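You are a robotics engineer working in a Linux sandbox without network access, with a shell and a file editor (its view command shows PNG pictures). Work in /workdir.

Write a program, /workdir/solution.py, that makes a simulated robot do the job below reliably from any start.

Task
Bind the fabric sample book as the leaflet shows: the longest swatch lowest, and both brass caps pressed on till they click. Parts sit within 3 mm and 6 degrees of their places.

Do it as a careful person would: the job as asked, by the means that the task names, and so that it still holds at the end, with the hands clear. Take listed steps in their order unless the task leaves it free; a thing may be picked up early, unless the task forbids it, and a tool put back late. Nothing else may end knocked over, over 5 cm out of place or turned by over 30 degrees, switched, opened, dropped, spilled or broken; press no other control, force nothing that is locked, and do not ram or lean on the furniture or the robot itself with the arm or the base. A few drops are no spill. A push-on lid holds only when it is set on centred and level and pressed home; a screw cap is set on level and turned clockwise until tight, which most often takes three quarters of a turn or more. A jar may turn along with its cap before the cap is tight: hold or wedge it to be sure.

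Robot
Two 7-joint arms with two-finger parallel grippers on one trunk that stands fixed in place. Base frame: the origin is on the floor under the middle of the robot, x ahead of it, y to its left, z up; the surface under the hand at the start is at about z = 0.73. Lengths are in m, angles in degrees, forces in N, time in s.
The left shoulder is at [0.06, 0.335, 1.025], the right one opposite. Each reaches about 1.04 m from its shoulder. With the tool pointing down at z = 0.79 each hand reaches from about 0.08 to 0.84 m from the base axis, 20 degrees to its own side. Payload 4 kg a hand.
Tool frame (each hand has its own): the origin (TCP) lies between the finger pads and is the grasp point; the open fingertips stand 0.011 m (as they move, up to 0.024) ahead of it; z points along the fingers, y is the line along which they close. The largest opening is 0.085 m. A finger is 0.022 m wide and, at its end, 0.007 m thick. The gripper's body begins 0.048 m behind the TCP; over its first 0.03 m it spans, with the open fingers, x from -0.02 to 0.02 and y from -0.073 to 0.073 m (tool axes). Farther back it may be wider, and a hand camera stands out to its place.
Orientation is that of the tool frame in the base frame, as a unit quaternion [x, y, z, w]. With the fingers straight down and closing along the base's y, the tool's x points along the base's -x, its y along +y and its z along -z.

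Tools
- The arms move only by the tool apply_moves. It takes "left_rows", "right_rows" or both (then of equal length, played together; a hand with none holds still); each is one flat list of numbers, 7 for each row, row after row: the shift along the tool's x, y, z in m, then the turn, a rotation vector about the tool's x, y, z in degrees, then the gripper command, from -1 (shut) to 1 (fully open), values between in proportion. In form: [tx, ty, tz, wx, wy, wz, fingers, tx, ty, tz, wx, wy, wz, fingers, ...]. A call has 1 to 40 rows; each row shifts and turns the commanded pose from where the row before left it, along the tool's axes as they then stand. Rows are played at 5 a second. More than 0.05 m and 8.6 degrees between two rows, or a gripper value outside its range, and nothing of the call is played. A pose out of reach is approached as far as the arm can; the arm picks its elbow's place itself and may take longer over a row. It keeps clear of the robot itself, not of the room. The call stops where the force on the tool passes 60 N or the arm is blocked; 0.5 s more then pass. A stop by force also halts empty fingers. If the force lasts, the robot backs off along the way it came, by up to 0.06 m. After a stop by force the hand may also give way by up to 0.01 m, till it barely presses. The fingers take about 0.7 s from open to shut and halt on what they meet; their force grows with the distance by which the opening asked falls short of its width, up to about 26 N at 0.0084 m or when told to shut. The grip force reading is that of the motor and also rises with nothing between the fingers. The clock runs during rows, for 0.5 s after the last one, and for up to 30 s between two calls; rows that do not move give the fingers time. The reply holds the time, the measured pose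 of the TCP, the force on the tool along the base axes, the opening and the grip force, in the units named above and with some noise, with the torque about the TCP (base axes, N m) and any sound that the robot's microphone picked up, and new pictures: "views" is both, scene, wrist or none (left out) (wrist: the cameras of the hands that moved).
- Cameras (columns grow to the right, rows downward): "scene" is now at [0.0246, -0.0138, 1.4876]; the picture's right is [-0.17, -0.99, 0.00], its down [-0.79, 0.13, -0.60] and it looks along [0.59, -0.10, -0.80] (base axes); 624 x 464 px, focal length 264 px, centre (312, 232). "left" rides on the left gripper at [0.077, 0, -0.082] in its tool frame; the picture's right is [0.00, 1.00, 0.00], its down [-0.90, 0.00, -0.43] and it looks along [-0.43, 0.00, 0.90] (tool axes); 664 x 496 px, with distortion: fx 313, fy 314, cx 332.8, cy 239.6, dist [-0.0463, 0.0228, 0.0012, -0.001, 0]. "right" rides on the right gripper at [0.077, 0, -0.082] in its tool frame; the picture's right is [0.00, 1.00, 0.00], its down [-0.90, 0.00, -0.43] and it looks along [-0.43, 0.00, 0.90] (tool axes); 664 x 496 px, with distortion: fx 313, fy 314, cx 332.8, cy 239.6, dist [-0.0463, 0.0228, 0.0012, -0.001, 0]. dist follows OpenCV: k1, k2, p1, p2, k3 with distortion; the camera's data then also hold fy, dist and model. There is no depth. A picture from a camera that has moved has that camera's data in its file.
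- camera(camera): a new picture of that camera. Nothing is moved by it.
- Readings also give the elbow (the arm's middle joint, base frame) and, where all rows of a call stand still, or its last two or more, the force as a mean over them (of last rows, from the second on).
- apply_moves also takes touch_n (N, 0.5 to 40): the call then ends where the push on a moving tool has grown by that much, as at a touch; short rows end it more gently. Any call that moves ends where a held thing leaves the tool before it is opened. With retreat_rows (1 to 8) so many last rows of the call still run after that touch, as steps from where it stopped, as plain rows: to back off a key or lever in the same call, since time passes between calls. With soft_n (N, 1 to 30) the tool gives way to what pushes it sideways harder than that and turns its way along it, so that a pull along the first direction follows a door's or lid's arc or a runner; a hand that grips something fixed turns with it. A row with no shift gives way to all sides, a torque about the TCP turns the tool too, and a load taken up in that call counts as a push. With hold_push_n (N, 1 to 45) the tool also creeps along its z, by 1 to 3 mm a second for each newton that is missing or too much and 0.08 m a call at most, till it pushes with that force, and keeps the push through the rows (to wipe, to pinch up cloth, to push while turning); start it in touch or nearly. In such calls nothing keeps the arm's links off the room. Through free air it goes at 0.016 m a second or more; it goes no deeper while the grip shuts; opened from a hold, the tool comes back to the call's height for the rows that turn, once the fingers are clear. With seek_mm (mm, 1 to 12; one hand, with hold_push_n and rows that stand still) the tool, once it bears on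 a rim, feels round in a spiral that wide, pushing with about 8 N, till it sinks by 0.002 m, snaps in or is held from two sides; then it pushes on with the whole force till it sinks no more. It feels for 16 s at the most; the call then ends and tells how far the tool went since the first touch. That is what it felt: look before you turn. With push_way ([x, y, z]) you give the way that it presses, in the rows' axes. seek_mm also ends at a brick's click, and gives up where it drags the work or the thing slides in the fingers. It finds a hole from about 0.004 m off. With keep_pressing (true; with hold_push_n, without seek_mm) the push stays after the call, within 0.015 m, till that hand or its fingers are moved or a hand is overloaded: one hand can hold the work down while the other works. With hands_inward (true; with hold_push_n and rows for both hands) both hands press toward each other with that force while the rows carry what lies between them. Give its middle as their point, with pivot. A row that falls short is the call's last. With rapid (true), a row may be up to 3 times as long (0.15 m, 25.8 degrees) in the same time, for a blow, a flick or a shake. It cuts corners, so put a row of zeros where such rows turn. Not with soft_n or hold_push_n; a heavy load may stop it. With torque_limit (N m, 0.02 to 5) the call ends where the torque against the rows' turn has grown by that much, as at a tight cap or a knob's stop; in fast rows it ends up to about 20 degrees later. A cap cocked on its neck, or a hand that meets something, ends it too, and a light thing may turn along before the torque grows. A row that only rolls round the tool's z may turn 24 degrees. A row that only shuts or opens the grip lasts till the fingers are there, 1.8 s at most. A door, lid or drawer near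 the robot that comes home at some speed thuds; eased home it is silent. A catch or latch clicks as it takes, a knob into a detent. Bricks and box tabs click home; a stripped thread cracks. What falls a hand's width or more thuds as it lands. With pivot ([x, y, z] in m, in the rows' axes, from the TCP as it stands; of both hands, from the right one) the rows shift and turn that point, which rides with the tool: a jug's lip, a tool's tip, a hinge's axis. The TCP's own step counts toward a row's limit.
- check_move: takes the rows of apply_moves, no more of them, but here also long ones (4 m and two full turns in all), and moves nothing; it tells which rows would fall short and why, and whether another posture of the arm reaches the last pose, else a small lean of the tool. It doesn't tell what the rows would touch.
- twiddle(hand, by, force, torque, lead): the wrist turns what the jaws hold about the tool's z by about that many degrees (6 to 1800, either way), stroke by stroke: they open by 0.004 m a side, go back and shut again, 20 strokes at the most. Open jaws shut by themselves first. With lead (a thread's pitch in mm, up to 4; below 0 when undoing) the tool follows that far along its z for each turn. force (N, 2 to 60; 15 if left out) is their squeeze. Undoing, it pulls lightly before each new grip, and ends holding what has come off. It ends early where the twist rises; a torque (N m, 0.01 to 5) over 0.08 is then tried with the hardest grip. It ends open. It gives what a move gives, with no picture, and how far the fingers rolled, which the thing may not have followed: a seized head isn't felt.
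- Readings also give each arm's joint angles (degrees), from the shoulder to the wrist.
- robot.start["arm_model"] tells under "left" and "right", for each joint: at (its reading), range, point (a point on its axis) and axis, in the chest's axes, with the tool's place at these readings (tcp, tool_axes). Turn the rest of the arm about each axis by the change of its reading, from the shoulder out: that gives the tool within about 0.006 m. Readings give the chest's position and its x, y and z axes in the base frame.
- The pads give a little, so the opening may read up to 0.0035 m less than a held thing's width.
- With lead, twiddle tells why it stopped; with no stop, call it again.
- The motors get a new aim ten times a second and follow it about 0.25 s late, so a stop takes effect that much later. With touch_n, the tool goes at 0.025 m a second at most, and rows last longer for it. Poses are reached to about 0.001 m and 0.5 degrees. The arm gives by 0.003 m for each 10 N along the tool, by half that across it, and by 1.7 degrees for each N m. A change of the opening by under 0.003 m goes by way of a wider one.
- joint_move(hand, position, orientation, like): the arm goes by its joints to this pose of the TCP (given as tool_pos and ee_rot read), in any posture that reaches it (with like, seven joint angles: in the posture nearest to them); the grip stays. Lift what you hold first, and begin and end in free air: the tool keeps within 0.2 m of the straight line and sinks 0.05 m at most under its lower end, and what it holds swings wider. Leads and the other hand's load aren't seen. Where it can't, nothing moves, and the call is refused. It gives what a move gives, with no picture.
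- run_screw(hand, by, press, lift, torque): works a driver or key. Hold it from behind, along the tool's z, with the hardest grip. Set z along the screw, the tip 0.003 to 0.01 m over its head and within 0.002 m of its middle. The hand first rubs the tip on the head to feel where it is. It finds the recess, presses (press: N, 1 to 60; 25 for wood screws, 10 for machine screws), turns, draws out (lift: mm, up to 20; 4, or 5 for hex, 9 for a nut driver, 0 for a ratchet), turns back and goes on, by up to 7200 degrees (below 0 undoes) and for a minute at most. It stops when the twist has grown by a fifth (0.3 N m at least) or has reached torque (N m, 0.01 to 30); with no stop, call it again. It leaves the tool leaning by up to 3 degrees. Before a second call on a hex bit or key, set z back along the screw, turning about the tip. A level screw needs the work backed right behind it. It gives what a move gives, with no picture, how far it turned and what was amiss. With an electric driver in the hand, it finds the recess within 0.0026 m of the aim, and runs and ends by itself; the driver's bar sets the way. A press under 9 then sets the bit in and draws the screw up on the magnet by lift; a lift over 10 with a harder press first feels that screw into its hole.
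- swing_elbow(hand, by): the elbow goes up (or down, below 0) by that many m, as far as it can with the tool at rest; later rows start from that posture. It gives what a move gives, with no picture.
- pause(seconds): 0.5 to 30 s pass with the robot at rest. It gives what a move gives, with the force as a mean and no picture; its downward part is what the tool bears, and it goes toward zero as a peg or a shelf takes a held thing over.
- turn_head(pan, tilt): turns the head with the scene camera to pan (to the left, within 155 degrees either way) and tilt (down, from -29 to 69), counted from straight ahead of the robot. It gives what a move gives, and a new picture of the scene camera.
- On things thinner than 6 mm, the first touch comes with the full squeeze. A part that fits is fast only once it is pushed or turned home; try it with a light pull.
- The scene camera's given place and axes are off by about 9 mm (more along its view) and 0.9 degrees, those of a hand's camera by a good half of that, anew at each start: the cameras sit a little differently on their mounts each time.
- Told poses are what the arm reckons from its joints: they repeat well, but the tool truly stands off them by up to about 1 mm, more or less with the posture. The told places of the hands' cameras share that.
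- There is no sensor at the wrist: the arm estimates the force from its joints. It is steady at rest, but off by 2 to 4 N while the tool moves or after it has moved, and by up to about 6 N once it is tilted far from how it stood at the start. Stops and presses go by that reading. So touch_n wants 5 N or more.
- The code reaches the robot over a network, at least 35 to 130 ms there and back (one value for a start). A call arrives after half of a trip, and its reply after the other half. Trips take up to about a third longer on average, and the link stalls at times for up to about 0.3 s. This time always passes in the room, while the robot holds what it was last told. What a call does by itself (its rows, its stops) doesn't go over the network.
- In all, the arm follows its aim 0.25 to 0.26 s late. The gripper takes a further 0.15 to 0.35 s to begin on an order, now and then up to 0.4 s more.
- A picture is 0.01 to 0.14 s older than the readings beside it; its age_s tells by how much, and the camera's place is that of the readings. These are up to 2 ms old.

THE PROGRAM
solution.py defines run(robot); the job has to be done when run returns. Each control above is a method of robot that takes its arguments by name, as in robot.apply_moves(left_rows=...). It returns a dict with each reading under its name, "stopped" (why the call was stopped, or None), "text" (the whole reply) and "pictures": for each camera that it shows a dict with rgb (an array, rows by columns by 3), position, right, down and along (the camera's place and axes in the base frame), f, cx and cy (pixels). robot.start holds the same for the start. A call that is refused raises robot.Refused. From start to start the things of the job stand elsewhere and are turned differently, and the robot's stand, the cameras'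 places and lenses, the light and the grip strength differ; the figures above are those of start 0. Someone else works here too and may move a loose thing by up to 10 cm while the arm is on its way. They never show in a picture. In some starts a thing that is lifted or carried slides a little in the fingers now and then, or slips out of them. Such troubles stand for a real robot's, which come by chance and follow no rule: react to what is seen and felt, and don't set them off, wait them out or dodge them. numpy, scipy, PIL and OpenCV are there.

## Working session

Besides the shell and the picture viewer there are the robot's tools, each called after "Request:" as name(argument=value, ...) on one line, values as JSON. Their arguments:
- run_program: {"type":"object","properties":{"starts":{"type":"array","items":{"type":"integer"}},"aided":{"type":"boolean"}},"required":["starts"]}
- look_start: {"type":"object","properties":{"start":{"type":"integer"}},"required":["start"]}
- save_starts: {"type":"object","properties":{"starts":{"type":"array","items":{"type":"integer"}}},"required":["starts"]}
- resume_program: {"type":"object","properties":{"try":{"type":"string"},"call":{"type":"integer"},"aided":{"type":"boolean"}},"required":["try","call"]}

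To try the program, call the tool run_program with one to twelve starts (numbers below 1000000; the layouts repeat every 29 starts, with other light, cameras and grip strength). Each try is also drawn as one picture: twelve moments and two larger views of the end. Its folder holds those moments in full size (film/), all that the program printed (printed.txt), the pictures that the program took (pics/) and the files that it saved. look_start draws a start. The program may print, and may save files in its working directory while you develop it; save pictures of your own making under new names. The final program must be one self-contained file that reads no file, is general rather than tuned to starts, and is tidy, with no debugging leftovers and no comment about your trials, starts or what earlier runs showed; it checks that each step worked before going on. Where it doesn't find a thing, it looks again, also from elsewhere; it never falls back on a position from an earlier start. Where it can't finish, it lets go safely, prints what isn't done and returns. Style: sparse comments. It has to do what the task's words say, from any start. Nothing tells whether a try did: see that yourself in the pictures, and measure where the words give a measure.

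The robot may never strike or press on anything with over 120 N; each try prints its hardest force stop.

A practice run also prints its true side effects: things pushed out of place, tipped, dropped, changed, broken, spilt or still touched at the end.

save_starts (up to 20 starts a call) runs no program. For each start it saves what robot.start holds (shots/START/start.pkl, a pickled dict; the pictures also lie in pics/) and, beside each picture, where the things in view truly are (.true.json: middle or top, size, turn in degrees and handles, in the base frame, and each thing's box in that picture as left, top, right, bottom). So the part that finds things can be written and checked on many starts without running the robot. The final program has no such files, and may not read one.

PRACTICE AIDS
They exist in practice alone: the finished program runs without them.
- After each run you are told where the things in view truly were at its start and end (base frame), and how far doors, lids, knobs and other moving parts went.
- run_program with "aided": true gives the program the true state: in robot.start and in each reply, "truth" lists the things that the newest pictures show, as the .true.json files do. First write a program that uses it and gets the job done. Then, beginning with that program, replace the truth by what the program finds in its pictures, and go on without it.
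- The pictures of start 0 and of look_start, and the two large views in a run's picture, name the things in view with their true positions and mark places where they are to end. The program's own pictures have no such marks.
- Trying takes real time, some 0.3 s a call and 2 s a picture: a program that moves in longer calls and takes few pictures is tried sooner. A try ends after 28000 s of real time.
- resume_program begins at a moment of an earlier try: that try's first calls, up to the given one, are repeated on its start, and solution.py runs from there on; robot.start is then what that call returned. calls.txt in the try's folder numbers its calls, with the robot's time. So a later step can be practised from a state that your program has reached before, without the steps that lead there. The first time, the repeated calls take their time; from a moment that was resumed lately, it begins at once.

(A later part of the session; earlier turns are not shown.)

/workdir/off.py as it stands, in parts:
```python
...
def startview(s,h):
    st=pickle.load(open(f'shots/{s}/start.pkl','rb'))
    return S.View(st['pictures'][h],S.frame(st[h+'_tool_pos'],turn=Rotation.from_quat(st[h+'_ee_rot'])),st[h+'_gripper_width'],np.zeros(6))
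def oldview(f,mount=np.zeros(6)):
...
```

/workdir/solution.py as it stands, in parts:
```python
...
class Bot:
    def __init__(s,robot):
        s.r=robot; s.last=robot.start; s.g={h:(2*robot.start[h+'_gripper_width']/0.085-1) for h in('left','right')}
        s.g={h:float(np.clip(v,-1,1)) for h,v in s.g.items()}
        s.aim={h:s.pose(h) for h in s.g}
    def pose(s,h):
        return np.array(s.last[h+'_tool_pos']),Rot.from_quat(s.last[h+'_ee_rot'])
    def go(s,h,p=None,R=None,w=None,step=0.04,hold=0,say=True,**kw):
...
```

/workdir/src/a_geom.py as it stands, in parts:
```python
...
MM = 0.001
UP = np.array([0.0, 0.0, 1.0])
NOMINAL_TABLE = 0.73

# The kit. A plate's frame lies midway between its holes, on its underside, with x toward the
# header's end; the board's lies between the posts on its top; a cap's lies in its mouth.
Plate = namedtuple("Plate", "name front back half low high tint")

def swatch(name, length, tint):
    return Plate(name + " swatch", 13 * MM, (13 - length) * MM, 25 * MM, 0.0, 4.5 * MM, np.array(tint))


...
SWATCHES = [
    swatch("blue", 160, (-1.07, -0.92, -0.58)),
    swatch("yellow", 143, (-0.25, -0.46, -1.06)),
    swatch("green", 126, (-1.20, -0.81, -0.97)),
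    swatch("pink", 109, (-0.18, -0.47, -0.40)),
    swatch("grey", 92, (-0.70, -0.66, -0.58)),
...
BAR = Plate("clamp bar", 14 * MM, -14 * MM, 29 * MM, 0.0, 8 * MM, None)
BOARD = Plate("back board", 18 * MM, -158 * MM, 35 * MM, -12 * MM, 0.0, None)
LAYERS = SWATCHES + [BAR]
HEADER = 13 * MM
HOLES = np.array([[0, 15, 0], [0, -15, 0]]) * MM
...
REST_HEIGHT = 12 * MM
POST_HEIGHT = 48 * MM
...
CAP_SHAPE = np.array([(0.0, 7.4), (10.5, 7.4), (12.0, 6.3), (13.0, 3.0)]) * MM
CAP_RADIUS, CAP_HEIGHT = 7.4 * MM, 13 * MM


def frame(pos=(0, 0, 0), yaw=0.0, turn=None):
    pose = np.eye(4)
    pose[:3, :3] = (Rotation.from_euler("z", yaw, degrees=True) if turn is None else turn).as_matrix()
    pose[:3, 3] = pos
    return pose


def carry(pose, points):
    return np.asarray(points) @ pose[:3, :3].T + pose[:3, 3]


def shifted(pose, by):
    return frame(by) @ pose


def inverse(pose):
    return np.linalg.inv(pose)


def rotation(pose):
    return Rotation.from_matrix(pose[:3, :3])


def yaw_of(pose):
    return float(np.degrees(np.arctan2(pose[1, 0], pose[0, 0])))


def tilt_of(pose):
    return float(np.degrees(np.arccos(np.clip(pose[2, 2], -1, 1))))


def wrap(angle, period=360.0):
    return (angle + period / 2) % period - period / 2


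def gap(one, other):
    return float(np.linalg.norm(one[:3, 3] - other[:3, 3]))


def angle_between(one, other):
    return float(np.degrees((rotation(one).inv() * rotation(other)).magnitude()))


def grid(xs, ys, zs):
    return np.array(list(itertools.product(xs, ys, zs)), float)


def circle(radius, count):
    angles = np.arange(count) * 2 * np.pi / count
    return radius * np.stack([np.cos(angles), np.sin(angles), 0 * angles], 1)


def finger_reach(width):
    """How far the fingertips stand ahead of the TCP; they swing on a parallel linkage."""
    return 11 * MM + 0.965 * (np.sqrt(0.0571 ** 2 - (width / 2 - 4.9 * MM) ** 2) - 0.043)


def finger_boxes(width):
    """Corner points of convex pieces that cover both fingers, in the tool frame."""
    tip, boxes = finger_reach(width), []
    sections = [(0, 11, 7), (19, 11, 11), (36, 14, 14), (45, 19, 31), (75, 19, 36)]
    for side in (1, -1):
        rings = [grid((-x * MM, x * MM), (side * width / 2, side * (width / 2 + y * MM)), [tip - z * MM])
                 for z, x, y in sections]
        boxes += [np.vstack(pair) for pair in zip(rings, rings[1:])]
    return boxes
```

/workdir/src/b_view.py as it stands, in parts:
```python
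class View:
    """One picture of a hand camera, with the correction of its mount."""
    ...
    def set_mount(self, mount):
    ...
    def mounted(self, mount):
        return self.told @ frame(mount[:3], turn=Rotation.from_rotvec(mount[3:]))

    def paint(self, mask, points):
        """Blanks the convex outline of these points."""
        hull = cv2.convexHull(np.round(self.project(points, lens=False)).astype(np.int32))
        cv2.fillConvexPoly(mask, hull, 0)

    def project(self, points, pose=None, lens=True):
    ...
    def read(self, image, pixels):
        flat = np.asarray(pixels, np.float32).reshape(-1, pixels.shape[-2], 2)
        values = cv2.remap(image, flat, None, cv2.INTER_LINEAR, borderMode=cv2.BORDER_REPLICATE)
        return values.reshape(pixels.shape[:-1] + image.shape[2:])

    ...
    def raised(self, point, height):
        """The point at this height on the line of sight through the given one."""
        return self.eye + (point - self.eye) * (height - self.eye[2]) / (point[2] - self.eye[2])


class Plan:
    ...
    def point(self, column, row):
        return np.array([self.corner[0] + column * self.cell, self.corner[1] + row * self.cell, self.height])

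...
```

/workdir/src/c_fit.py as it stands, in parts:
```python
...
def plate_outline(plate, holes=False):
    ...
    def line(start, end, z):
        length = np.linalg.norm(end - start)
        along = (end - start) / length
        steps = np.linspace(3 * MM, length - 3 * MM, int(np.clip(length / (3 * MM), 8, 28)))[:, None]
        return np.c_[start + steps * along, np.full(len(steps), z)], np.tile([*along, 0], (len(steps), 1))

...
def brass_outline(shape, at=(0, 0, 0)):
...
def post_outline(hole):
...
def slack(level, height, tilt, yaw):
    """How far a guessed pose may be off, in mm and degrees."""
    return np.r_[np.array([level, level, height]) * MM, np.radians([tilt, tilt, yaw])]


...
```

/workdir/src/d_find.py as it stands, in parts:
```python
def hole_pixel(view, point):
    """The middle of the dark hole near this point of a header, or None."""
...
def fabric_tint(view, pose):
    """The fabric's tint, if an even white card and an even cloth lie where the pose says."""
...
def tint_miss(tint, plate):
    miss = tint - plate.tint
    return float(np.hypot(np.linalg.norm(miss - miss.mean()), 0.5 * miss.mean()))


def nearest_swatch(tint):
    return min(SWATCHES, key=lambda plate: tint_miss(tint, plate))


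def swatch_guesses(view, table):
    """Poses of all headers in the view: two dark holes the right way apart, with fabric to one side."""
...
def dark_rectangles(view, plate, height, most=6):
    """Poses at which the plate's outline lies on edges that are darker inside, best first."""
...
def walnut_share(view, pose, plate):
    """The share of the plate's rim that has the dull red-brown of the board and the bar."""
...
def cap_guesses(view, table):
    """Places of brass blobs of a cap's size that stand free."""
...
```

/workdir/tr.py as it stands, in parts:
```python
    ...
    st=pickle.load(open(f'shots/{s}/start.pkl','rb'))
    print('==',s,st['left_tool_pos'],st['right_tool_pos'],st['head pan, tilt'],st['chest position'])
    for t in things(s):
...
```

```bash
cd /workdir && python - <<'E'
p='src/a_geom.py'; s=open(p).read()
s=s.replace('Plate = namedtuple("Plate", "name front back half low high tint")','Part = namedtuple("Part", "name front back half low high tint")')
s=s.replace('Plate(name + " swatch", 13 * MM, (13 - length) * MM, 25 * MM, 0.0, 4.5 * MM, np.array(tint))','Part(name + " swatch", 13 * MM, (13 - length) * MM, 25 * MM, 0.0, 4.5 * MM, tint)')
s=s.replace('Plate(','Part(')
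s=s.replace('LAYERS = SWATCHES + [BAR]','CAP = Part("post cap", 7.4 * MM, -7.4 * MM, 7.4 * MM, 0.0, 13 * MM, None)\nLAYERS = SWATCHES + [BAR]')
s=s.replace('CAP_RADIUS, CAP_HEIGHT = 7.4 * MM, 13 * MM\n','''
# A finger's sections: distance from its tip, half width and thickness.
FINGER = np.array([(0, 11, 7), (19, 11, 11), (36, 14, 14), (45, 19, 31), (75, 19, 36)]) * MM
''')
s=s.replace('''    sections = [(0, 11, 7), (19, 11, 11), (36, 14, 14), (45, 19, 31), (75, 19, 36)]
''','')
s=s.replace('''        rings = [grid((-x * MM, x * MM), (side * width / 2, side * (width / 2 + y * MM)), [tip - z * MM])
                 for z, x, y in sections]''','''        rings = [grid((-x, x), (side * width / 2, side * (width / 2 + y)), [tip - z]) for z, x, y in FINGER]''')
s=s.replace('''def finger_reach(width):''','''def corners_of(part):
    return grid((part.back, part.front), (-part.half, part.half), (part.low, part.high))


def finger_reach(width):''')
open(p,'w').write(s)
E
cat > src/f_hand.py <<'E'
class Trouble(Exception):
    """A step did not work out."""


def attitude(heading, lean, roll=0.0):
    """Fingers down and leaning toward the heading; the camera is on the heading's side."""
    return Rotation.from_euler("ZYX", [heading, -lean, 180 + roll], degrees=True)


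class Hand:
    def __init__(self, robot, side):
        self.robot, self.side = robot, side
        self.outward = 1 if side == "left" else -1
        self.shoulder = np.array([0.06, 0.335 * self.outward, robot.start["chest position"][2]])
        self.note(robot.start)
        self.opening = self.width
        self.mount, self.table = np.zeros(6), NOMINAL_TABLE
        self.camera = inverse(self.pose) @ View(robot.start["pictures"][side], self.pose, self.width, self.mount).pose
        self.load, self.held, self.sounds = None, None, ""

    def note(self, reply):
        self.pose = frame(reply[self.side + "_tool_pos"], turn=Rotation.from_quat(reply[self.side + "_ee_rot"]))
        self.width = reply[self.side + "_gripper_width"]

    def angles(self, pose):
        """Heading, lean and roll, with the heading counted within the wrist's range."""
        heading, pitch, roll = (rotation(pose) * attitude(0, 0).inv()).as_euler("ZYX", degrees=True)
        middle = -35 * self.outward
        return np.array([middle + wrap(heading - middle), -pitch, roll])

    def strain(self, pose):
        """Zero for a pose within easy reach, over 1 for one out of reach."""
        stretch = np.linalg.norm(carry(pose, [0, 0, -0.3095]) - self.shoulder)
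        twist = abs(self.angles(pose)[0] + 35 * self.outward)
        return max(0.0, (stretch - 0.68) / 0.045, (0.36 - stretch) / 0.06, (twist - 140) / 25)

    def lowest(self, pose):
        """The height of the lowest corner of the fingers and of their load."""
        width = min(self.opening, self.width)
        points = grid((-0.011, 0.011), (-width / 2 - 0.007, width / 2 + 0.007), [finger_reach(width)])
        if self.load:
            points = np.vstack([points, carry(self.held, corners_of(self.load))])
        return carry(pose, points)[:, 2].min()

    def play(self, rows, **options):
        """Plays the rows and tells whether they were stopped."""
        fingers = float(np.clip(2 * self.opening / 0.085 - 1, -1, 1))
        for first in range(0, len(rows), 40):
            flat = [float(value) for row in rows[first:first + 40] for value in (*row, fingers)]
            try:
                reply = self.robot.apply_moves(**{self.side + "_rows": flat}, **options)
            except self.robot.Refused as refusal:
                raise Trouble(f"a move was refused: {refusal}") from refusal
            self.note(reply)
            self.sounds += "".join(line for line in reply["text"].splitlines() if line.startswith("heard"))
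            if self.load and not self.grips(self.load):
                name, self.load = self.load.name, None
                raise Trouble(f"the {name} slipped out of the fingers")
            if reply["stopped"]:
                return True
        return False

    def grips(self, part):
        return self.width > max(2 * part.half - 3 * MM, 0.008)

    def step(self, goal, stride=0.04, wait=1, **options):
        start, end = self.angles(self.pose), self.angles(goal)
        count = int(max(gap(self.pose, goal) / stride, np.abs(end - start).sum() / 8)) + 1
        way = [frame(self.pose[:3, 3] + share * (goal - self.pose)[:3, 3], turn=attitude(*(start + share * (end - start))))
               for share in np.linspace(0, 1, count + 1)]
        steps = [inverse(before) @ after for before, after in zip(way, way[1:])]
        rows = [np.r_[step[:3, 3], np.degrees(rotation(step).as_rotvec())] for step in steps]
        return self.play(rows + [np.zeros(6)] * wait, **options)

    def move(self, goal, within=4 * MM, stride=0.04):
        """Goes to the pose through free air, and corrects until it is there."""
        for _ in range(4):
            stopped = self.step(goal, stride)
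            if not stopped and gap(self.pose, goal) < within and angle_between(self.pose, goal) < within / MM:
                return
            if stopped:
                break
        if gap(self.pose, goal) > 5 * MM or angle_between(self.pose, goal) > 4:
            raise Trouble(f"the {self.side} arm did not get where it should")

    def feel(self, goal):
        """Goes toward the pose until it touches; gives how far it stayed short."""
        self.step(goal, 0.02, 0, touch_n=6)
        return self.pose[2, 3] - goal[2, 3]

    def press(self, force):
        down = self.pose[:3, :3].T @ -UP
        self.play([np.zeros(6)] * 10, hold_push_n=force, push_way=[float(value) for value in down])

    def set_fingers(self, opening):
        self.opening = opening
        self.play([np.zeros(6)])

    def let_go(self, opening):
        self.load = None
        self.set_fingers(opening)

    def above(self, pose):
        """The pose, raised if need be till the fingers and their load clear the posts."""
        return shifted(pose, UP * max(self.table + CLEAR_HEIGHT - self.lowest(pose), 0))

    def rise(self):
        if gap(self.above(self.pose), self.pose) > 3 * MM:
            self.move(self.above(self.pose), stride=0.02)

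    def travel(self, goal, opening=None, within=4 * MM):
        self.rise()
        self.opening = self.opening if opening is None else opening
        self.move(self.above(goal), within)

    def park(self):
        home = frame([0.42, 0.40 * self.outward, self.table + 0.24], turn=attitude(0, 20))
        if gap(self.pose, home) > 0.02 or angle_between(self.pose, home) > 10:
            self.travel(home, within=0.01)

    def viewpoint(self, target, distance, heading, lean):
        """The tool's pose from which the camera looks at the target."""
        pose = frame(turn=attitude(heading, lean))
        return shifted(pose, target - carry(pose @ self.camera, [0, 0, distance]))

    def look(self):
        picture = self.robot.camera(camera=self.side)["pictures"][self.side]
        return View(picture, self.pose, self.width, self.mount)


def calibrate(views, table, doubt):
    """The camera's true mount and the table's height, from header holes seen in several views."""
    sightings, places = [], {}
    for view in views:
        for plate, found in see_swatches(view, table):
            holes = carry(found.pose, HOLES + UP * plate.high)
            pixels = [hole_pixel(view, hole) for hole in holes]
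            steep = view.eye[2] - table > np.linalg.norm((view.eye - holes[0])[:2])
            if steep and all(pixel is not None for pixel in pixels):
                places.setdefault(plate, np.r_[found.pose[:2, 3], np.radians(yaw_of(found.pose))])
                sightings.append((view, list(places).index(plate), np.array(pixels)))
    if len(sightings) < len(places) + 6 or len({id(view) for view, _, _ in sightings}) < 3:
        return None

    def misses(trial):
        holes = [carry(frame([x, y, trial[6] + REST_HEIGHT + SWATCHES[0].high], np.degrees(yaw)), HOLES)
                 for x, y, yaw in trial[7:].reshape(-1, 3)]
        seen = [view.project(holes[index], view.mounted(trial[:6])) - pixels for view, index, pixels in sightings]
        return np.r_[np.ravel(seen), 0.3 * trial[:6] / slack(8, 8, 1, 1), 0.3 * (trial[6] - table) / doubt]

    values = np.r_[np.zeros(6), table, np.ravel(list(places.values()))]
    for loss in ("soft_l1", "cauchy"):
        result = least_squares(misses, values, loss=loss, f_scale=0.5, x_scale="jac", max_nfev=30)
        values = result.x
    return (values[:6], values[6]) if np.median(np.abs(result.fun)) < 0.6 else None


E
python - <<'E'
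p='/workdir/src/a_geom.py'; s=open(p).read()
s=s.replace("NOMINAL_TABLE = 0.73\n","NOMINAL_TABLE = 0.73\nCLEAR_HEIGHT = 70 * MM\n")
open(p,'w').write(s)
E
cat > src/g_plan.py <<'E'
Grasp = namedtuple("Grasp", "hand part lying tool opening back")


def hold(part, lean, back, depth):
    """The tool's pose in the part's frame: gripping that far behind its origin, and that far under it."""
    sin, cos = np.sin(np.radians(lean)), np.cos(np.radians(lean))
    lead = np.sign(sin) * min(17 * MM * abs(sin), 11 * MM * cos - 3.5 * MM)
    tip = frame([lead - back, 0, 11 * MM * abs(sin) - depth], turn=attitude(0, lean))
    return tip @ frame([0, 0, -finger_reach(2 * part.half)])


def rim_points(part, pose):
    """Points along the part's upper rim."""
    if part is CAP:
        return carry(pose, circle(CAP.half, 8) + UP * CAP.high)
    xs, ys = np.linspace(part.back, part.front, 20), np.linspace(-part.half, part.half, 8)
    return carry(pose, np.vstack([grid(xs, ys[[0, -1]], [part.high]), grid(xs[[0, -1]], ys, [part.high])]))


def clearance(tool, opening, closed, points):
    """How near the hand comes to the points as it goes down to the pose and closes."""
    x, y, z = carry(inverse(tool), np.vstack([points - UP * rise for rise in (0, 0.015, 0.03, 0.045)])).T
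    back = finger_reach(closed) - z
    half, thick = (np.interp(back, FINGER[:, 0], FINGER[:, k]) for k in (1, 2))
    fingers = np.max([np.abs(x) - half, np.abs(y) - opening / 2 - thick, closed / 2 - np.abs(y), -back], 0)
    body = np.max([np.abs(x) - 0.022, np.abs(y) - 0.073, z + 0.048], 0)
    return float(min(fingers.min(), body.min()))


def grasp_choices(part, disturbed):
    """The turns about the vertical, the grip places, the openings and the depth that suit a part."""
    if part is CAP:
        return range(-180, 180, 20), [0.0], [30 * MM, 24 * MM], -2 * MM
    openings = 2 * part.half + np.array([16, 10, 6]) * MM
    if part is BAR:
        return (0, 180), [0.0], openings, 0.0 if disturbed else 1 * MM
    backs = np.arange(33 * MM, max(0.6 * -part.back, 34 * MM), 10 * MM)
    return [0], [*backs, 20 * MM], openings, 0.0 if disturbed else 3 * MM


def choose_grasp(hands, part, lying, seats, obstacles, disturbed, tried):
    """The arm and grip that reach both the part and one of its seats, with the most room."""
    turns, backs, openings, depth = grasp_choices(part, disturbed)
    near = obstacles[np.linalg.norm((obstacles - lying[:3, 3])[:, :2], axis=1) < 0.2]
    near, best = np.vstack([near, lying[:3, 3] - UP]), (np.inf, None)
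    for hand, lean, back, turn in itertools.product(hands, (20, 27, 13, 34, 6, 41, 0), backs, turns):
        pose, grip = lying @ frame(yaw=turn), hold(part, lean, back, depth)
        tool = pose @ grip
        tips = grid((-0.011, 0.011), (-part.half - 0.012, part.half + 0.012), [finger_reach(2 * part.half)])
        tool = shifted(tool, UP * max(hand.table + 0.7 * MM - carry(tool, tips)[:, 2].min(), 0))
        strain = max(hand.strain(tool), min(hand.strain(seat @ grip) for seat in seats))
        heading, slant, _ = hand.angles(tool)
        cost = (3 * strain ** 2 + abs(lean - 20) / 14 + abs(back - backs[0]) / 0.04 + abs(heading) / 300
                + abs(tool[1, 3] - hand.shoulder[1]) + max(abs(slant - 20) - 25, 0) / 5
                + sum(gap(tool, other) < 8 * MM for other in tried))
        if strain > 1 or cost > best[0]:
            continue
        for rank, opening in enumerate(openings):
            room = clearance(tool, opening, 2 * part.half, near)
            total = cost + 0.5 * rank + max(5 * MM - room, 0) / (1.5 * MM) + 5 * (room < 0)
            if total < best[0]:
                best = total, Grasp(hand, part, pose, tool, opening, back)
    if best[1] is None:
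        raise Trouble(f"the {part.name} is out of reach")
    return best[1]


E
cat > src/e_know.py <<'E'
def outline_of(part):
    return brass_outline(CAP_SHAPE) if part is CAP else plate_outline(part, part in SWATCHES)


def looks_like(view, pose, part):
    """Whether the colours at this pose are the part's."""
    if part is CAP:
        return True
    if part in SWATCHES:
        tint = fabric_tint(view, pose)
        return tint is not None and nearest_swatch(tint) is part and tint_miss(tint, part) < 0.25
    return walnut_share(view, pose, part) > 0.55


def refit(view, part, guesses, sigma, enough=0.85):
    """The best fit of the part near one of the guesses, or None."""
    best = None
    for guess in guesses:
        result = fit([outline_of(part)], guess, [view], sigma)
        if result.score > (best.score if best else 0.55) and result.count > 15 and looks_like(view, result.pose, part):
            best = result
            if best.score > enough:
                break
    return best


def see_swatches(view, table):
    """All swatches in the view, as (part, fit)."""
    found = []
    for pose, tint in swatch_guesses(view, table):
        plate = nearest_swatch(tint)
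        result = refit(view, plate, [pose], slack(3, 5, 3, 3))
        if result:
            found.append((plate, result))
    return found


def see_bars(view, table):
    found = []
    for pose in dark_rectangles(view, BAR, table + REST_HEIGHT + BAR.high / 2):
        result = refit(view, BAR, [shifted(pose, UP * BAR.high / 2)], slack(3, 6, 2, 4))
        if result and result.score > 0.6 and result.count > 28:
            found.append(result)
    return found


def fit_posts(view, board, capped=()):
    """The board's pose from its two posts, or None."""
    seat = UP * sum(part.high for part in LAYERS)
    outlines = [brass_outline(CAP_SHAPE, hole + seat) if index in capped else post_outline(hole)
                for index, hole in enumerate(HOLES)]
    for shift in sorted(grid(*[(0, -0.005, 0.005)] * 2, [0]), key=np.linalg.norm):
        result = fit(outlines, shifted(board, shift), [view], slack(3, 0.3, 0.1, 3))
        if result.score > 0.7 and result.count > 24:
            return result
    return None


def see_boards(view, table, capped=()):
    found = []
    for pose in dark_rectangles(view, BOARD, table - BOARD.low, 3):
        for turn in (0, 180):
            guess = pose @ frame(yaw=turn) @ frame((-(BOARD.front + BOARD.back) / 2, 0, 0))
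            result = fit([plate_outline(BOARD)], guess, [view], slack(3, 1, 0.3, 2))
            if result.score > 0.45 and result.count > 45 and looks_like(view, result.pose, BOARD):
                posts = fit_posts(view, result.pose, capped)
                if posts:
                    found.append(Fit(frame(posts.pose[:3, 3], yaw_of(result.pose)), result.score, result.count))
    return found


def see_caps(view, table):
    found = [refit(view, CAP, [frame(point)], slack(3, 0.5, 1, 1)) for point, _ in cap_guesses(view, table)]
    return [result for result in found if result and result.score > 0.65 and result.count > 20]


def levelled(view, pose, table):
    """The pose without the fit's small errors, if the part lies flat on a rest or on the table."""
    for height in (table + REST_HEIGHT, table):
        if tilt_of(pose) < 4 and abs(pose[2, 3] - height) < 3 * MM:
            return frame(view.raised(pose[:3, 3], height), yaw_of(pose))
    return pose


E
cat > src/h_job.py <<'E'
class Binder:
    def __init__(self, robot):
        self.hands = [Hand(robot, "left"), Hand(robot, "right")]
        self.hand = self.hands[0]
        self.board = None
        self.lying, self.homes = {}, {}
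        self.stack, self.capped = [], []
        self.grasp, self.tried = None, []

    def bind(self):
        self.survey()
        for part in LAYERS:
            self.insist(f"put the {part.name} on the posts", self.lay, part)
            self.stack.append(part)
        for index in range(len(HOLES)):
            self.insist("press a cap on till it clicks", self.cap, index)
        self.finish()

    def insist(self, what, step, subject):
        self.tried = []
        for attempt in range(8):
            try:
                return step(subject, attempt)
            except Trouble as trouble:
                print(f"Trying again to {what}: {trouble}.")
                self.make_safe()
        raise Trouble(f"could not {what}")

    def use(self, hand):
        for other in self.hands:
            if other is not hand:
                other.park()
        self.hand = hand
        return hand

    def finish(self):
        self.make_safe()
        for hand in self.hands:
            hand.park()

    # Finding things

    def survey(self):
        for hand in self.hands:
            hand.park()
        for hand in self.hands:
            self.use(hand)
            views, solved = [], None
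            target = np.array([0.59, 0.11 * hand.outward, hand.table])
            for distance, heading, lean in SURVEY:
                pose = hand.viewpoint(target, distance, heading * hand.outward, lean)
                if hand.strain(pose) < 1:
                    hand.travel(pose, 0.0)
                    views.append(hand.look())
                solved = calibrate(views, hand.table, 5 * MM) if len(views) >= 4 else None
                if solved:
                    break
            if not solved:
                raise Trouble("the swatches were not found")
            self.adopt(hand, views, *solved)
            if self.board is None:
                self.search(BOARD)
            self.adopt(hand, views, *(calibrate(views, self.touch_board(hand), 0.2 * MM) or solved))
        self.homes = {part: poses[0] for part, poses in self.lying.items() if poses}

    def adopt(self, hand, views, mount, table):
        hand.mount, hand.table = mount, table
        for view in views:
            view.set_mount(mount)
            self.take_in(view, [BOARD, BAR, CAP] + SWATCHES)

    def touch_board(self, hand):
        """The table's height as this arm feels it on the empty board."""
        spot = carry(self.board, [-0.09, 0, 0])
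        pose = self.pressing_pose(hand, spot, 0)
        hand.travel(pose, 0.0)
        hand.move(shifted(pose, UP * 12 * MM))
        hand.feel(shifted(pose, -UP * 6 * MM))
        felt = hand.lowest(hand.pose) + BOARD.low
        hand.rise()
        return felt if abs(felt - hand.table) < 5 * MM else hand.table

    def take_in(self, view, parts):
        """Notes where the view shows these parts, and gives those that it shows."""
        table, seen = self.hand.table, []
        if BOARD in parts:
            for found in sorted(see_boards(view, table, self.capped), key=lambda item: item.score)[-1:]:
                self.board = found.pose
                seen.append(BOARD)
        sights = [(BAR, found) for found in see_bars(view, table)] if BAR in parts else []
        sights += [(CAP, found) for found in see_caps(view, table)] if CAP in parts else []
        sights += see_swatches(view, table) if set(parts) & set(SWATCHES) else []
        for part, found in sorted(sights, key=lambda sight: sight[1].score):
            if part not in self.stack and not self.is_of_book(view, part, found.pose):
                self.remember(part, levelled(view, found.pose, table))
                seen.append(part)
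        return seen

    def is_of_book(self, view, part, pose):
        """Whether a sight is really one of the posts, of a cap on them, or of the board's end."""
        if self.board is None or part in SWATCHES:
            return False
        if part is BAR:
            return pose[2, 3] < self.board[2, 3] and abs(carry(inverse(self.board), pose[:3, 3])[1]) < 0.02 \
                and BOARD.back < carry(inverse(self.board), pose[:3, 3])[0] < BOARD.front
        posts = carry(self.board, np.vstack([HOLES + UP * z for z in np.linspace(0, POST_HEIGHT, 7)]))
        return min(np.linalg.norm(view.raised(pose[:3, 3] + UP * CAP.half, post[2]) - post) for post in posts) < 7 * MM

    def remember(self, part, pose):
        others = [other for other in self.lying.get(part, []) if gap(other, pose) > 12 * MM] if part is CAP else []
        self.lying[part] = [pose] + others

    def forget(self, part, pose):
        self.lying[part] = [other for other in self.lying.get(part, []) if gap(other, pose) > 12 * MM]

    def search(self, part):
        """Looks for the part, first around the working hand, then over the whole bench."""
        here = carry(self.hand.pose, [0, 0, 0]) * [1, 1, 0]
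        spots = [(here * [0, 1, 0] + [np.clip(here[0], 0.45, 0.70), 0, 0], 0.27)]
        spots += [(spot, 0.28) for spot in sorted(grid((0.47, 0.66), (-0.24, 0, 0.24), [0]), key=lambda s: np.linalg.norm(s - here))]
        for heading, lean in ((0, 25), (50, 20), (-50, 20)):
            for spot, distance in spots:
                poses = [(hand, hand.viewpoint(spot + UP * hand.table, distance, heading, lean)) for hand in self.hands]
                hand, pose = min(poses, key=lambda item: item[0].strain(item[1]) + 0.5 * (item[0] is not self.hand)
                                 + 10 * (not item[0].mount.any()))
                if hand.strain(pose) < 1:
                    self.use(hand).travel(pose, 0.085)
                    if part in self.take_in(hand.look(), [part, BOARD]):
                        return
        raise Trouble(f"the {part.name} was not found")

    def find_posts(self, view):
        found = fit_posts(view, self.board, self.capped)
        if found:
            self.board = frame([*view.raised(carry(found.pose, UP * POST_HEIGHT), self.hand.table - BOARD.low + POST_HEIGHT)[:2],
                                self.hand.table - BOARD.low], yaw_of(found.pose))
        return found is not None

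    def look_at_book(self):
        """A view of the posts from above, wherever the board now is."""
        for _ in range(3):
            poses = [(hand, hand.viewpoint(carry(self.board, [-0.012, 0, 0.03]), 0.16, heading, lean))
                     for hand in self.hands for heading in (yaw_of(self.board), 0) for lean in (22, 32, 42)]
            hand, pose = min(poses, key=lambda item: 3 * item[0].strain(item[1]) + (item[0] is not self.hand))
            self.use(hand).travel(pose, 0.07)
            view = hand.look()
            if self.find_posts(view):
                return view
            if not self.take_in(view, [BOARD]):
                self.search(BOARD)
        raise Trouble("the posts were not found")

    # Picking up and putting down

    def seat(self, index=None):
        """Where the next layer, or the cap of this post, belongs."""
        return self.board @ frame(UP * sum(part.high for part in self.stack) + (0 if index is None else HOLES[index]))

    def obstacles(self, pose):
        points = [rim_points(part, other) for part, poses in self.lying.items() for other in poses if gap(other, pose) > 1e-6]
        points.append(rim_points(BOARD, self.board))
        for level, part in enumerate(self.stack):
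            points.append(rim_points(part, self.board @ frame(UP * level * SWATCHES[0].high)))
        for hole, z in itertools.product(HOLES, (0.02, 0.035, 0.052)):
            points.append(carry(self.board, hole + circle(0.005, 6) + UP * z))
        return np.vstack(points)

    def plan(self, part, pose, seats):
        home = self.homes.get(part)
        disturbed = home is None or gap(home, pose) > 6 * MM or tilt_of(pose) > 0
        return choose_grasp(self.hands, part, pose, seats, self.obstacles(pose), disturbed, self.tried)

    def approach(self, part, seats):
        """Goes over the part until a fresh picture shows it where the grasp expects it."""
        for _ in range(6):
            if not self.lying.get(part):
                self.search(part)
            pose = self.lying[part][0]
            grasp = self.plan(part, pose, seats)
            hand = self.use(grasp.hand)
            hand.travel(grasp.tool, grasp.opening)
            view = hand.look()
            self.forget(part, pose)
            found = refit(view, part, [pose], slack(3, 0.5, 1, 1) if part is CAP else slack(3, 4, 4, 3))
            if not found or found.score < 0.7:
                self.take_in(view, [part])
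                continue
            seen = levelled(view, found.pose, hand.table)
            self.remember(part, seen)
            if gap(seen, pose) < 4 * MM and angle_between(seen, pose) < 4:
                change = seen @ inverse(pose)
                return grasp._replace(lying=change @ grasp.lying, tool=change @ grasp.tool)
        raise Trouble(f"the {part.name} could not be made out from close by")

    def fetch(self, part, seats):
        grasp = self.grasp = self.approach(part, seats)
        hand = grasp.hand
        hand.move(shifted(grasp.tool, UP * 22 * MM), 1 * MM, 0.02)
        self.tried.append(grasp.tool)
        if hand.feel(grasp.tool) > 4 * MM:
            raise Trouble(f"the fingers met something beside the {part.name}")
        hand.set_fingers(2 * part.half - 4 * MM if part in SWATCHES else 0.0)
        if not hand.grips(part) or hand.width > 2 * part.half + 2.5 * MM:
            hand.set_fingers(grasp.opening)
            raise Trouble(f"the fingers did not get the {part.name}")
        hand.load, hand.held = part, inverse(hand.pose) @ grasp.lying
        self.forget(part, grasp.lying)
        self.tried.pop()

    def see_load(self, view):
        """Measures how the part now sits in the fingers; it may have slid along them or tipped."""
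        hand, part = self.hand, self.hand.load
        pivot = frame([0, 0, finger_reach(hand.width) - 8 * MM])
        slides = sorted(grid((0, -0.006, 0.006, -0.012, 0.012), (0, -12, 12, -25, 25), (0, -0.006, 0.006)),
                        key=lambda slide: np.linalg.norm(slide * [1, 0.0005, 1]))
        guesses = [view.tool @ pivot @ frame([x, 0, z], turn=Rotation.from_euler("y", pitch, degrees=True))
                   @ inverse(pivot) @ hand.held for x, pitch, z in slides]
        found = refit(view, part, guesses, slack(3, 1, 2, 1) if part is CAP else slack(3, 3, 5, 2))
        if not found:
            raise Trouble(f"the {part.name} was not seen in the fingers")
        before, hand.held = hand.held, inverse(view.tool) @ found.pose
        view.paint(view.clear, carry(found.pose, corners_of(part)))
        return gap(before, hand.held), angle_between(before, hand.held)

    def carrying(self, pose):
        """The tool's pose that brings its load to this pose; a slight tilt is left as it is."""
        hand = self.hand
        tool = pose @ inverse(hand.held)
        heading, lean, roll = hand.angles(tool)
        turn = frame(turn=attitude(heading, lean, np.sign(roll) * max(abs(roll) - 3, 0)))
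        return shifted(turn, pose[:3, 3] - carry(turn, hand.held[:3, 3]))

    def set_down(self, pose):
        """Lowers the load onto the level of this pose, opens and rises."""
        hand, part = self.hand, self.hand.load
        tool = self.carrying(pose)
        hand.feel(shifted(tool, UP * (pose[2, 3] + 1 * MM - hand.lowest(tool))))
        hand.let_go(2 * part.half + (6 if part is CAP else 12) * MM)
        hand.rise()

    def make_safe(self):
        """Puts back what the hand holds, and lifts the hand clear."""
        hand = self.hand
        try:
            if hand.load:
                part, place = hand.load, self.grasp.lying
                if tilt_of(place) > 0:
                    place = self.homes.get(part, frame(place[:3, 3], yaw_of(place)))
                hand.travel(self.carrying(place))
                self.set_down(place)
                self.remember(part, place)
            hand.rise()
        except Trouble as trouble:
            print(f"While making room: {trouble}.")

    # Binding

    def line_up(self, seat_of):
        """Stops short of the posts, where one picture shows both them and the load, then goes over them."""
        hand = self.hand
        for _ in range(4):
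            expected = seat_of()
            hand.travel(self.carrying(expected @ frame([-0.03, 0, 0])))
            view = hand.look()
            _, tipped = self.see_load(view)
            if not self.find_posts(view):
                if not self.take_in(view, [BOARD]):
                    self.make_safe()
                    self.search(BOARD)
                    raise Trouble("the board had moved")
            elif tipped < 8 and gap(expected, seat_of()) < 6 * MM:
                over = frame([*seat_of()[:2, 3], self.board[2, 3] + POST_HEIGHT + 5 * MM], yaw_of(seat_of()))
                hand.move(self.carrying(over), 0.6 * MM, 0.02)
                return over
        raise Trouble(f"the {hand.load.name} could not be lined up with the posts")

    def enter(self, seat_of, depth):
        """Lowers the load until the posts are that far in it."""
        hand = self.hand
        for _ in range(4):
            over = self.line_up(seat_of)
            short = hand.feel(self.carrying(shifted(over, -UP * (5 * MM + depth))))
            slid, tipped = self.see_load(hand.look())
            if short < 2 * MM and slid < 2.5 * MM and tipped < 6:
                return
            print(f"The {hand.load.name} did not go onto the post; lining it up again.")
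        raise Trouble(f"the {hand.load.name} did not go onto the post")

    def misfit(self, view, part):
        """How far the part stands above its seat on the posts; None if it is not on them."""
        seat = self.seat()
        found = refit(view, part, [shifted(seat, UP * rise) for rise in (0, 0.006, 0.012, 0.02)], slack(2, 4, 4, 2), 0.65)
        if not found:
            return None
        off = inverse(seat) @ found.pose
        return off[2, 3] if np.linalg.norm(off[:2, 3]) < 2.5 * MM and abs(yaw_of(off)) < 4 else None

    def is_seated(self, part):
        for _ in range(2):
            view = self.look_at_book()
            rise = self.misfit(view, part)
            if rise is None:
                self.take_in(view, [part])
                return False
            if rise < 2.5 * MM:
                return True
            self.push(carry(self.seat(), [-0.02 if part is not BAR else 0, 0, part.high]), rise, 8)
        return False

    def lay(self, part, attempt):
        if attempt and not self.lying.get(part) and self.is_seated(part):
            return
        self.fetch(part, [self.seat()])
        self.enter(self.seat, 7 * MM)
        self.set_down(self.seat())
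        if not self.is_seated(part):
            raise Trouble("it does not lie on the stack")

    def pressing_pose(self, hand, point, heading):
        """The shut fingers, as upright as the arm's reach allows, with their lowest edge on the point."""
        poses = []
        for lean in range(0, 46, 5):
            turn = frame(turn=attitude(heading, lean))
            poses.append(shifted(turn, point - carry(turn, [-0.011 * min(lean / 5, 0.9), 0, finger_reach(0)])))
        return min(poses, key=lambda pose: hand.strain(pose) + hand.angles(pose)[1] / 100)

    def push(self, point, rise, force):
        hand = self.hand
        pose = self.pressing_pose(hand, point, wrap(yaw_of(self.board), 180))
        hand.travel(pose, 0.0)
        hand.move(shifted(pose, UP * (rise + 5 * MM)), 0.7 * MM, 0.02)
        hand.feel(pose)
        hand.press(force)
        hand.rise()

    def cap(self, index, attempt):
        def seat_of():
            return frame(self.seat(index)[:3, 3], wrap(yaw_of(self.board), 180))

        self.fetch(CAP, [seat_of()])
        hand = self.hand
        hand.sounds = ""
        self.enter(seat_of, 5 * MM)
        hand.press(15)
        hand.let_go(2 * CAP.half + 6 * MM)
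        hand.rise()
        self.capped.append(index)
        for force in (20, 30):
            if "snap" in hand.sounds or "click" in hand.sounds:
                break
            self.push(carry(seat_of(), UP * CAP.high), 3 * MM, force)
        self.look_at_book()


SURVEY = [(0.33, 0, 25), (0.25, -55, 12), (0.25, 50, 35), (0.22, 0, 5), (0.3, -30, 35), (0.3, 30, 15), (0.2, 0, 25)]


def run(robot):
    binder = Binder(robot)
    try:
        binder.bind()
        print("The book is bound.")
    except Trouble as trouble:
        print(f"Not finished: {trouble}.")
        binder.finish()
E
cat > dev.py <<'E'


# ---- development logging ----
import pickle as _pk, time as _tm
_T = {"n": 0, "truth": {}}
def _d(P):
    return f"{np.round(P[:3, 3] * 1000, 1)} {np.round(rotation(P).as_euler('ZYX', degrees=True), 1)}"
class _Robot:
    def __init__(s, r): s.r = r; s.start = r.start; s.Refused = r.Refused; s.calls = 0
    def apply_moves(s, **k):
        o = s.r.apply_moves(**k); s.calls += 1
        h = "left" if "left_rows" in k else "right"
        ex = [l for l in o["text"].splitlines() if l.startswith("heard") or "short" in l]
        if o["stopped"] or ex or "hold_push_n" in k:
            print(f"  [{s.calls}] {h} stop={(o['stopped'] or '')[:150]} {[e[:150] for e in ex]} at {o[h + '_tool_pos']} F={o[h + '_force']} w={o[h + '_gripper_width']}")
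        _T["clock"] = o["clock"]
        return o
    def camera(s, **k):
        o = s.r.camera(**k); s.calls += 1; _T["last"] = o.get("truth", []); _T["call"] = s.calls
        return o
_look = Hand.look
def look(self):
    v = _look(self); _T["n"] += 1
    import inspect
    who = inspect.stack()[1].function
    ok, jpg = cv2.imencode(".png", np.asarray(v.picture["rgb"]))
    _pk.dump(dict(pic={k: x for k, x in v.picture.items() if k != "rgb"}, png=jpg, tool=v.tool, width=v.width, mount=self.mount, table=self.table, truth=_T["last"], held=self.held, load=self.load and self.load.name, who=who), open(f"v{_T['n']:03d}.pkl", "wb"))
    print(f" v{_T['n']} [{_T['call']}] {self.side} {who} t={_T['clock']}")
    return v
Hand.look = look
def _wrap(cls, name, show):
    f = getattr(cls, name)
    def g(self, *a, **k):
        r = f(self, *a, **k); print("   ", name, show(self, r, *a)); return r
    setattr(cls, name, g)
def _tr(key):
    return [(t["centre"], t["yaw"] + 90, t.get("tilt")) for t in _T["last"] if key.split()[-1 if "swatch" not in key else 0] in t["name"] and "leg" not in t["name"]]
_wrap(Binder, "adopt", lambda s, r, h, v, m, t: f"{h.side} {np.round(m[:3]*1000,1)} {np.round(np.degrees(m[3:]),2)} table {t:.4f} known {[(p.name.split()[0], len(x)) for p, x in s.lying.items()]} board {s.board is not None and _d(s.board)}")
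_wrap(Binder, "approach", lambda s, r, p, se: f"{p.name} {r.hand.side} {_d(r.lying)} ang {np.round(r.hand.angles(r.tool))} open {r.opening:.3f} back {r.back:.3f} truth {_tr(p.name)}")
_wrap(Binder, "see_load", lambda s, r, v: f"slid {r[0]*1000:.1f} tipped {r[1]:.1f} at {_d(v.tool @ s.hand.held)} truth {_tr(s.hand.load.name)}")
_wrap(Binder, "find_posts", lambda s, r, v: f"{r} {_d(s.board)}")
_wrap(Binder, "misfit", lambda s, r, v, p: f"{r if r is None else round(r*1000,1)}")
_wrap(Hand, "feel", lambda s, r, g: f"short {r*1000:.1f} off {np.round((s.pose - g)[:2, 3]*1000, 1)}")
_run = run
def run(robot):
    np.set_printoptions(suppress=True)
    t0 = _tm.process_time(); r = _Robot(robot)
    _run(r); print("calls", r.calls, "pictures", _T["n"], "cpu", round(_tm.process_time() - t0), "clock", _T["clock"])
E
cat > build.sh <<'E'
#!/bin/bash
cd /workdir; cat src/[a-z]_*.py > solution.py
[ "$1" = final ] || cat dev.py >> solution.py
python -c "import ast;ast.parse(open('solution.py').read())" && python -m pyflakes solution.py 2>/dev/null; wc -l solution.py
E
chmod +x build.sh; ./build.sh; python t3.py 'bar,board'
```

```text
1184 solution.py
{('board', 'vis'): 1, ('bar', 'vis'): 43, ('bar', 'ok'): 35, ('board', 'ok'): 9} 87.203360080719
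bar [0.7  0.75 0.91] board [0.47 0.51 0.68] 
miss 12 false 9
```

Request:
run_program(starts=[0], aided=true)

```text
start 0: the program ran to its end; ended at 663 s after 552 calls; force stops 0; side effects: none; picture: runs/009_start0/film.png
truly, at the start (base frame, m): sample book back board middle [0.692, -0.048, 0.76], turned -90.0 degrees; blue twill swatch middle [0.704, -0.129, 0.744], turned -88.0 degrees; yellow tweed swatch middle [0.726, 0.125, 0.744], turned -86.0 degrees; green velvet swatch middle [0.565, -0.211, 0.744], turned -88.0 degrees; pink linen swatch middle [0.575, 0.038, 0.744], turned -86.0 degrees; grey wool swatch middle [0.562, 0.113, 0.744], turned -86.0 degrees; red canvas swatch middle [0.705, -0.205, 0.744], turned -88.0 degrees; teal corduroy swatch middle [0.542, -0.136, 0.744], turned -88.0 degrees; sample book clamp bar middle [0.692, 0.047, 0.746], turned -86.0 degrees; brass post cap middle [0.475, 0.095, 0.736], turned 8.0 degrees; brass post cap middle [0.514, -0.276, 0.736], turned -169.0 degrees; ribbed card rest middle [0.659, 0.082, 0.736], turned -86.0 degrees; black screw foot middle [0.715, -0.485, 0.841], turned -90.0 degrees; ribbed card rest middle [0.643, -0.17, 0.736], turned -88.0 degrees; grey leg baluster middle [0.715, -0.485, 0.796], turned -90.0 degrees; dark leg collar middle [0.715, -0.485, 0.778], turned -90.0 degrees
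truly, at the end (base frame, m): sample book back board middle [0.58, 0.068, 0.769], turned -80.0 degrees; blue twill swatch middle [0.584, 0.069, 0.753], turned -78.0 degrees; yellow tweed swatch middle [0.592, 0.07, 0.758], turned -78.0 degrees; green velvet swatch middle [0.6, 0.071, 0.763], turned -78.0 degrees; pink linen swatch middle [0.608, 0.072, 0.767], turned -78.0 degrees; grey wool swatch middle [0.616, 0.073, 0.772], turned -78.0 degrees; red canvas swatch middle [0.625, 0.074, 0.777], turned -78.0 degrees; teal corduroy swatch middle [0.632, 0.075, 0.782], turned -80.0 degrees; sample book clamp bar middle [0.528, 0.002, 0.742], turned -91.0 degrees; brass post cap middle [0.475, 0.095, 0.736], turned 8.0 degrees; brass post cap middle [0.514, -0.276, 0.736], turned -169.0 degrees; black screw foot middle [0.715, -0.485, 0.841], turned -90.0 degrees; grey leg baluster middle [0.715, -0.485, 0.796], turned -90.0 degrees; dark leg collar middle [0.715, -0.485, 0.778], turned -90.0 degrees; split grey bobbin middle [0.715, -0.485, 0.76], turned -90.0 degrees; ribbed card rest middle [0.643, -0.17, 0.736], turned -88.0 degrees
-43.6 805.4] [ 9.4 -2.  -1.8] truth [([0.729, -0.043, 0.808], 9.0, 8)]
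    find_posts True [759.4 -40.2 741.5] [5.8 0.  0. ]
    feel short 1.6 off [-0.  -0.3]
 v125 [504] right enter t=595.0
    see_load slid 6.9 tipped 6.1 at [763.9 -41.3 789.3] [5.1 5.6 2. ] truth [([0.759, -0.04, 0.786], 5.0, 9)]
The clamp bar did not go onto the post; lining it up again.
 v126 [507] right line_up t=597.6
    see_load slid 4.2 tipped 7.9 at [726.3 -42.4 808. ] [ 6.9 -7.9  1.8] truth [([0.724, -0.042, 0.808], 7.0, 4)]
    find_posts True [757.5 -38.6 741.5] [6.3 0.  0. ]
  [511] right stop=stopped in row 1 (right hand): the force on the tool changed by as much as was asked; the commanded pose now lies on the row's line, as far along as t [] at [0.7569, -0.037, 0.8031] F=[-0.8, -0.7, -0.8] w=0.058
    feel short 3.1 off [-0.9  0.7]
 v127 [512] right enter t=602.5
    see_load slid 6.5 tipped 6.6 at [761.1 -38.5 790.1] [6.6 6.9 2.4] truth [([0.754, -0.037, 0.786], 7.0, 12)]
The clamp bar did not go onto the post; lining it up again.
Trying again to put the clamp bar on the posts: the clamp bar did not go onto the post.
  [515] right stop=stopped in row 1 (right hand): the force on the tool changed by as much as was asked; the commanded pose now lies on the row's line, as far along as t [] at [0.6825, 0.0516, 0.8235] F=[-0.7, -0.4, -0.5] w=0.058
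    feel short 54.7 off [-0.6  0.4]
 v128 [518] right approach t=609.6
 v129 [520] right search t=611.2
 v130 [522] right search t=613.4
 v131 [525] left search t=620.1
 v132 [527] left search t=623.6
 v133 [529] left approach t=626.2
 v134 [531] left search t=627.8
 v135 [533] left approach t=630.1
 v136 [535] left search t=631.7
 v137 [537] left search t=634.0
 v138 [539] left approach t=636.4
 v139 [542] right approach t=643.0
 v140 [544] right search t=644.6
 v141 [546] right search t=647.1
 v142 [548] right approach t=653.6
    approach clamp bar right [528.7   4.5 737.9] [177.9  -0.6  -3.1] ang [179.  21.  -3.] open 0.068 back 0.000 truth [([0.528, 0.002, 0.742], -1.0, 163)]
  [550] right stop=stopped in row 2 (right hand): the force on the tool changed by as much as was asked; the commanded pose now lies on the row's line, as far along as t [] at [0.5295, 0.0027, 0.7715] F=[-1.2, -1.3, 0.3] w=0.068
    feel short 11.6 off [-0.2 -0.6]
Trying again to put the clamp bar on the posts: the fingers met something beside the clamp bar.
Not finished: could not put the clamp bar on the posts.
calls 552 pictures 142 cpu 53 clock 663.1
```

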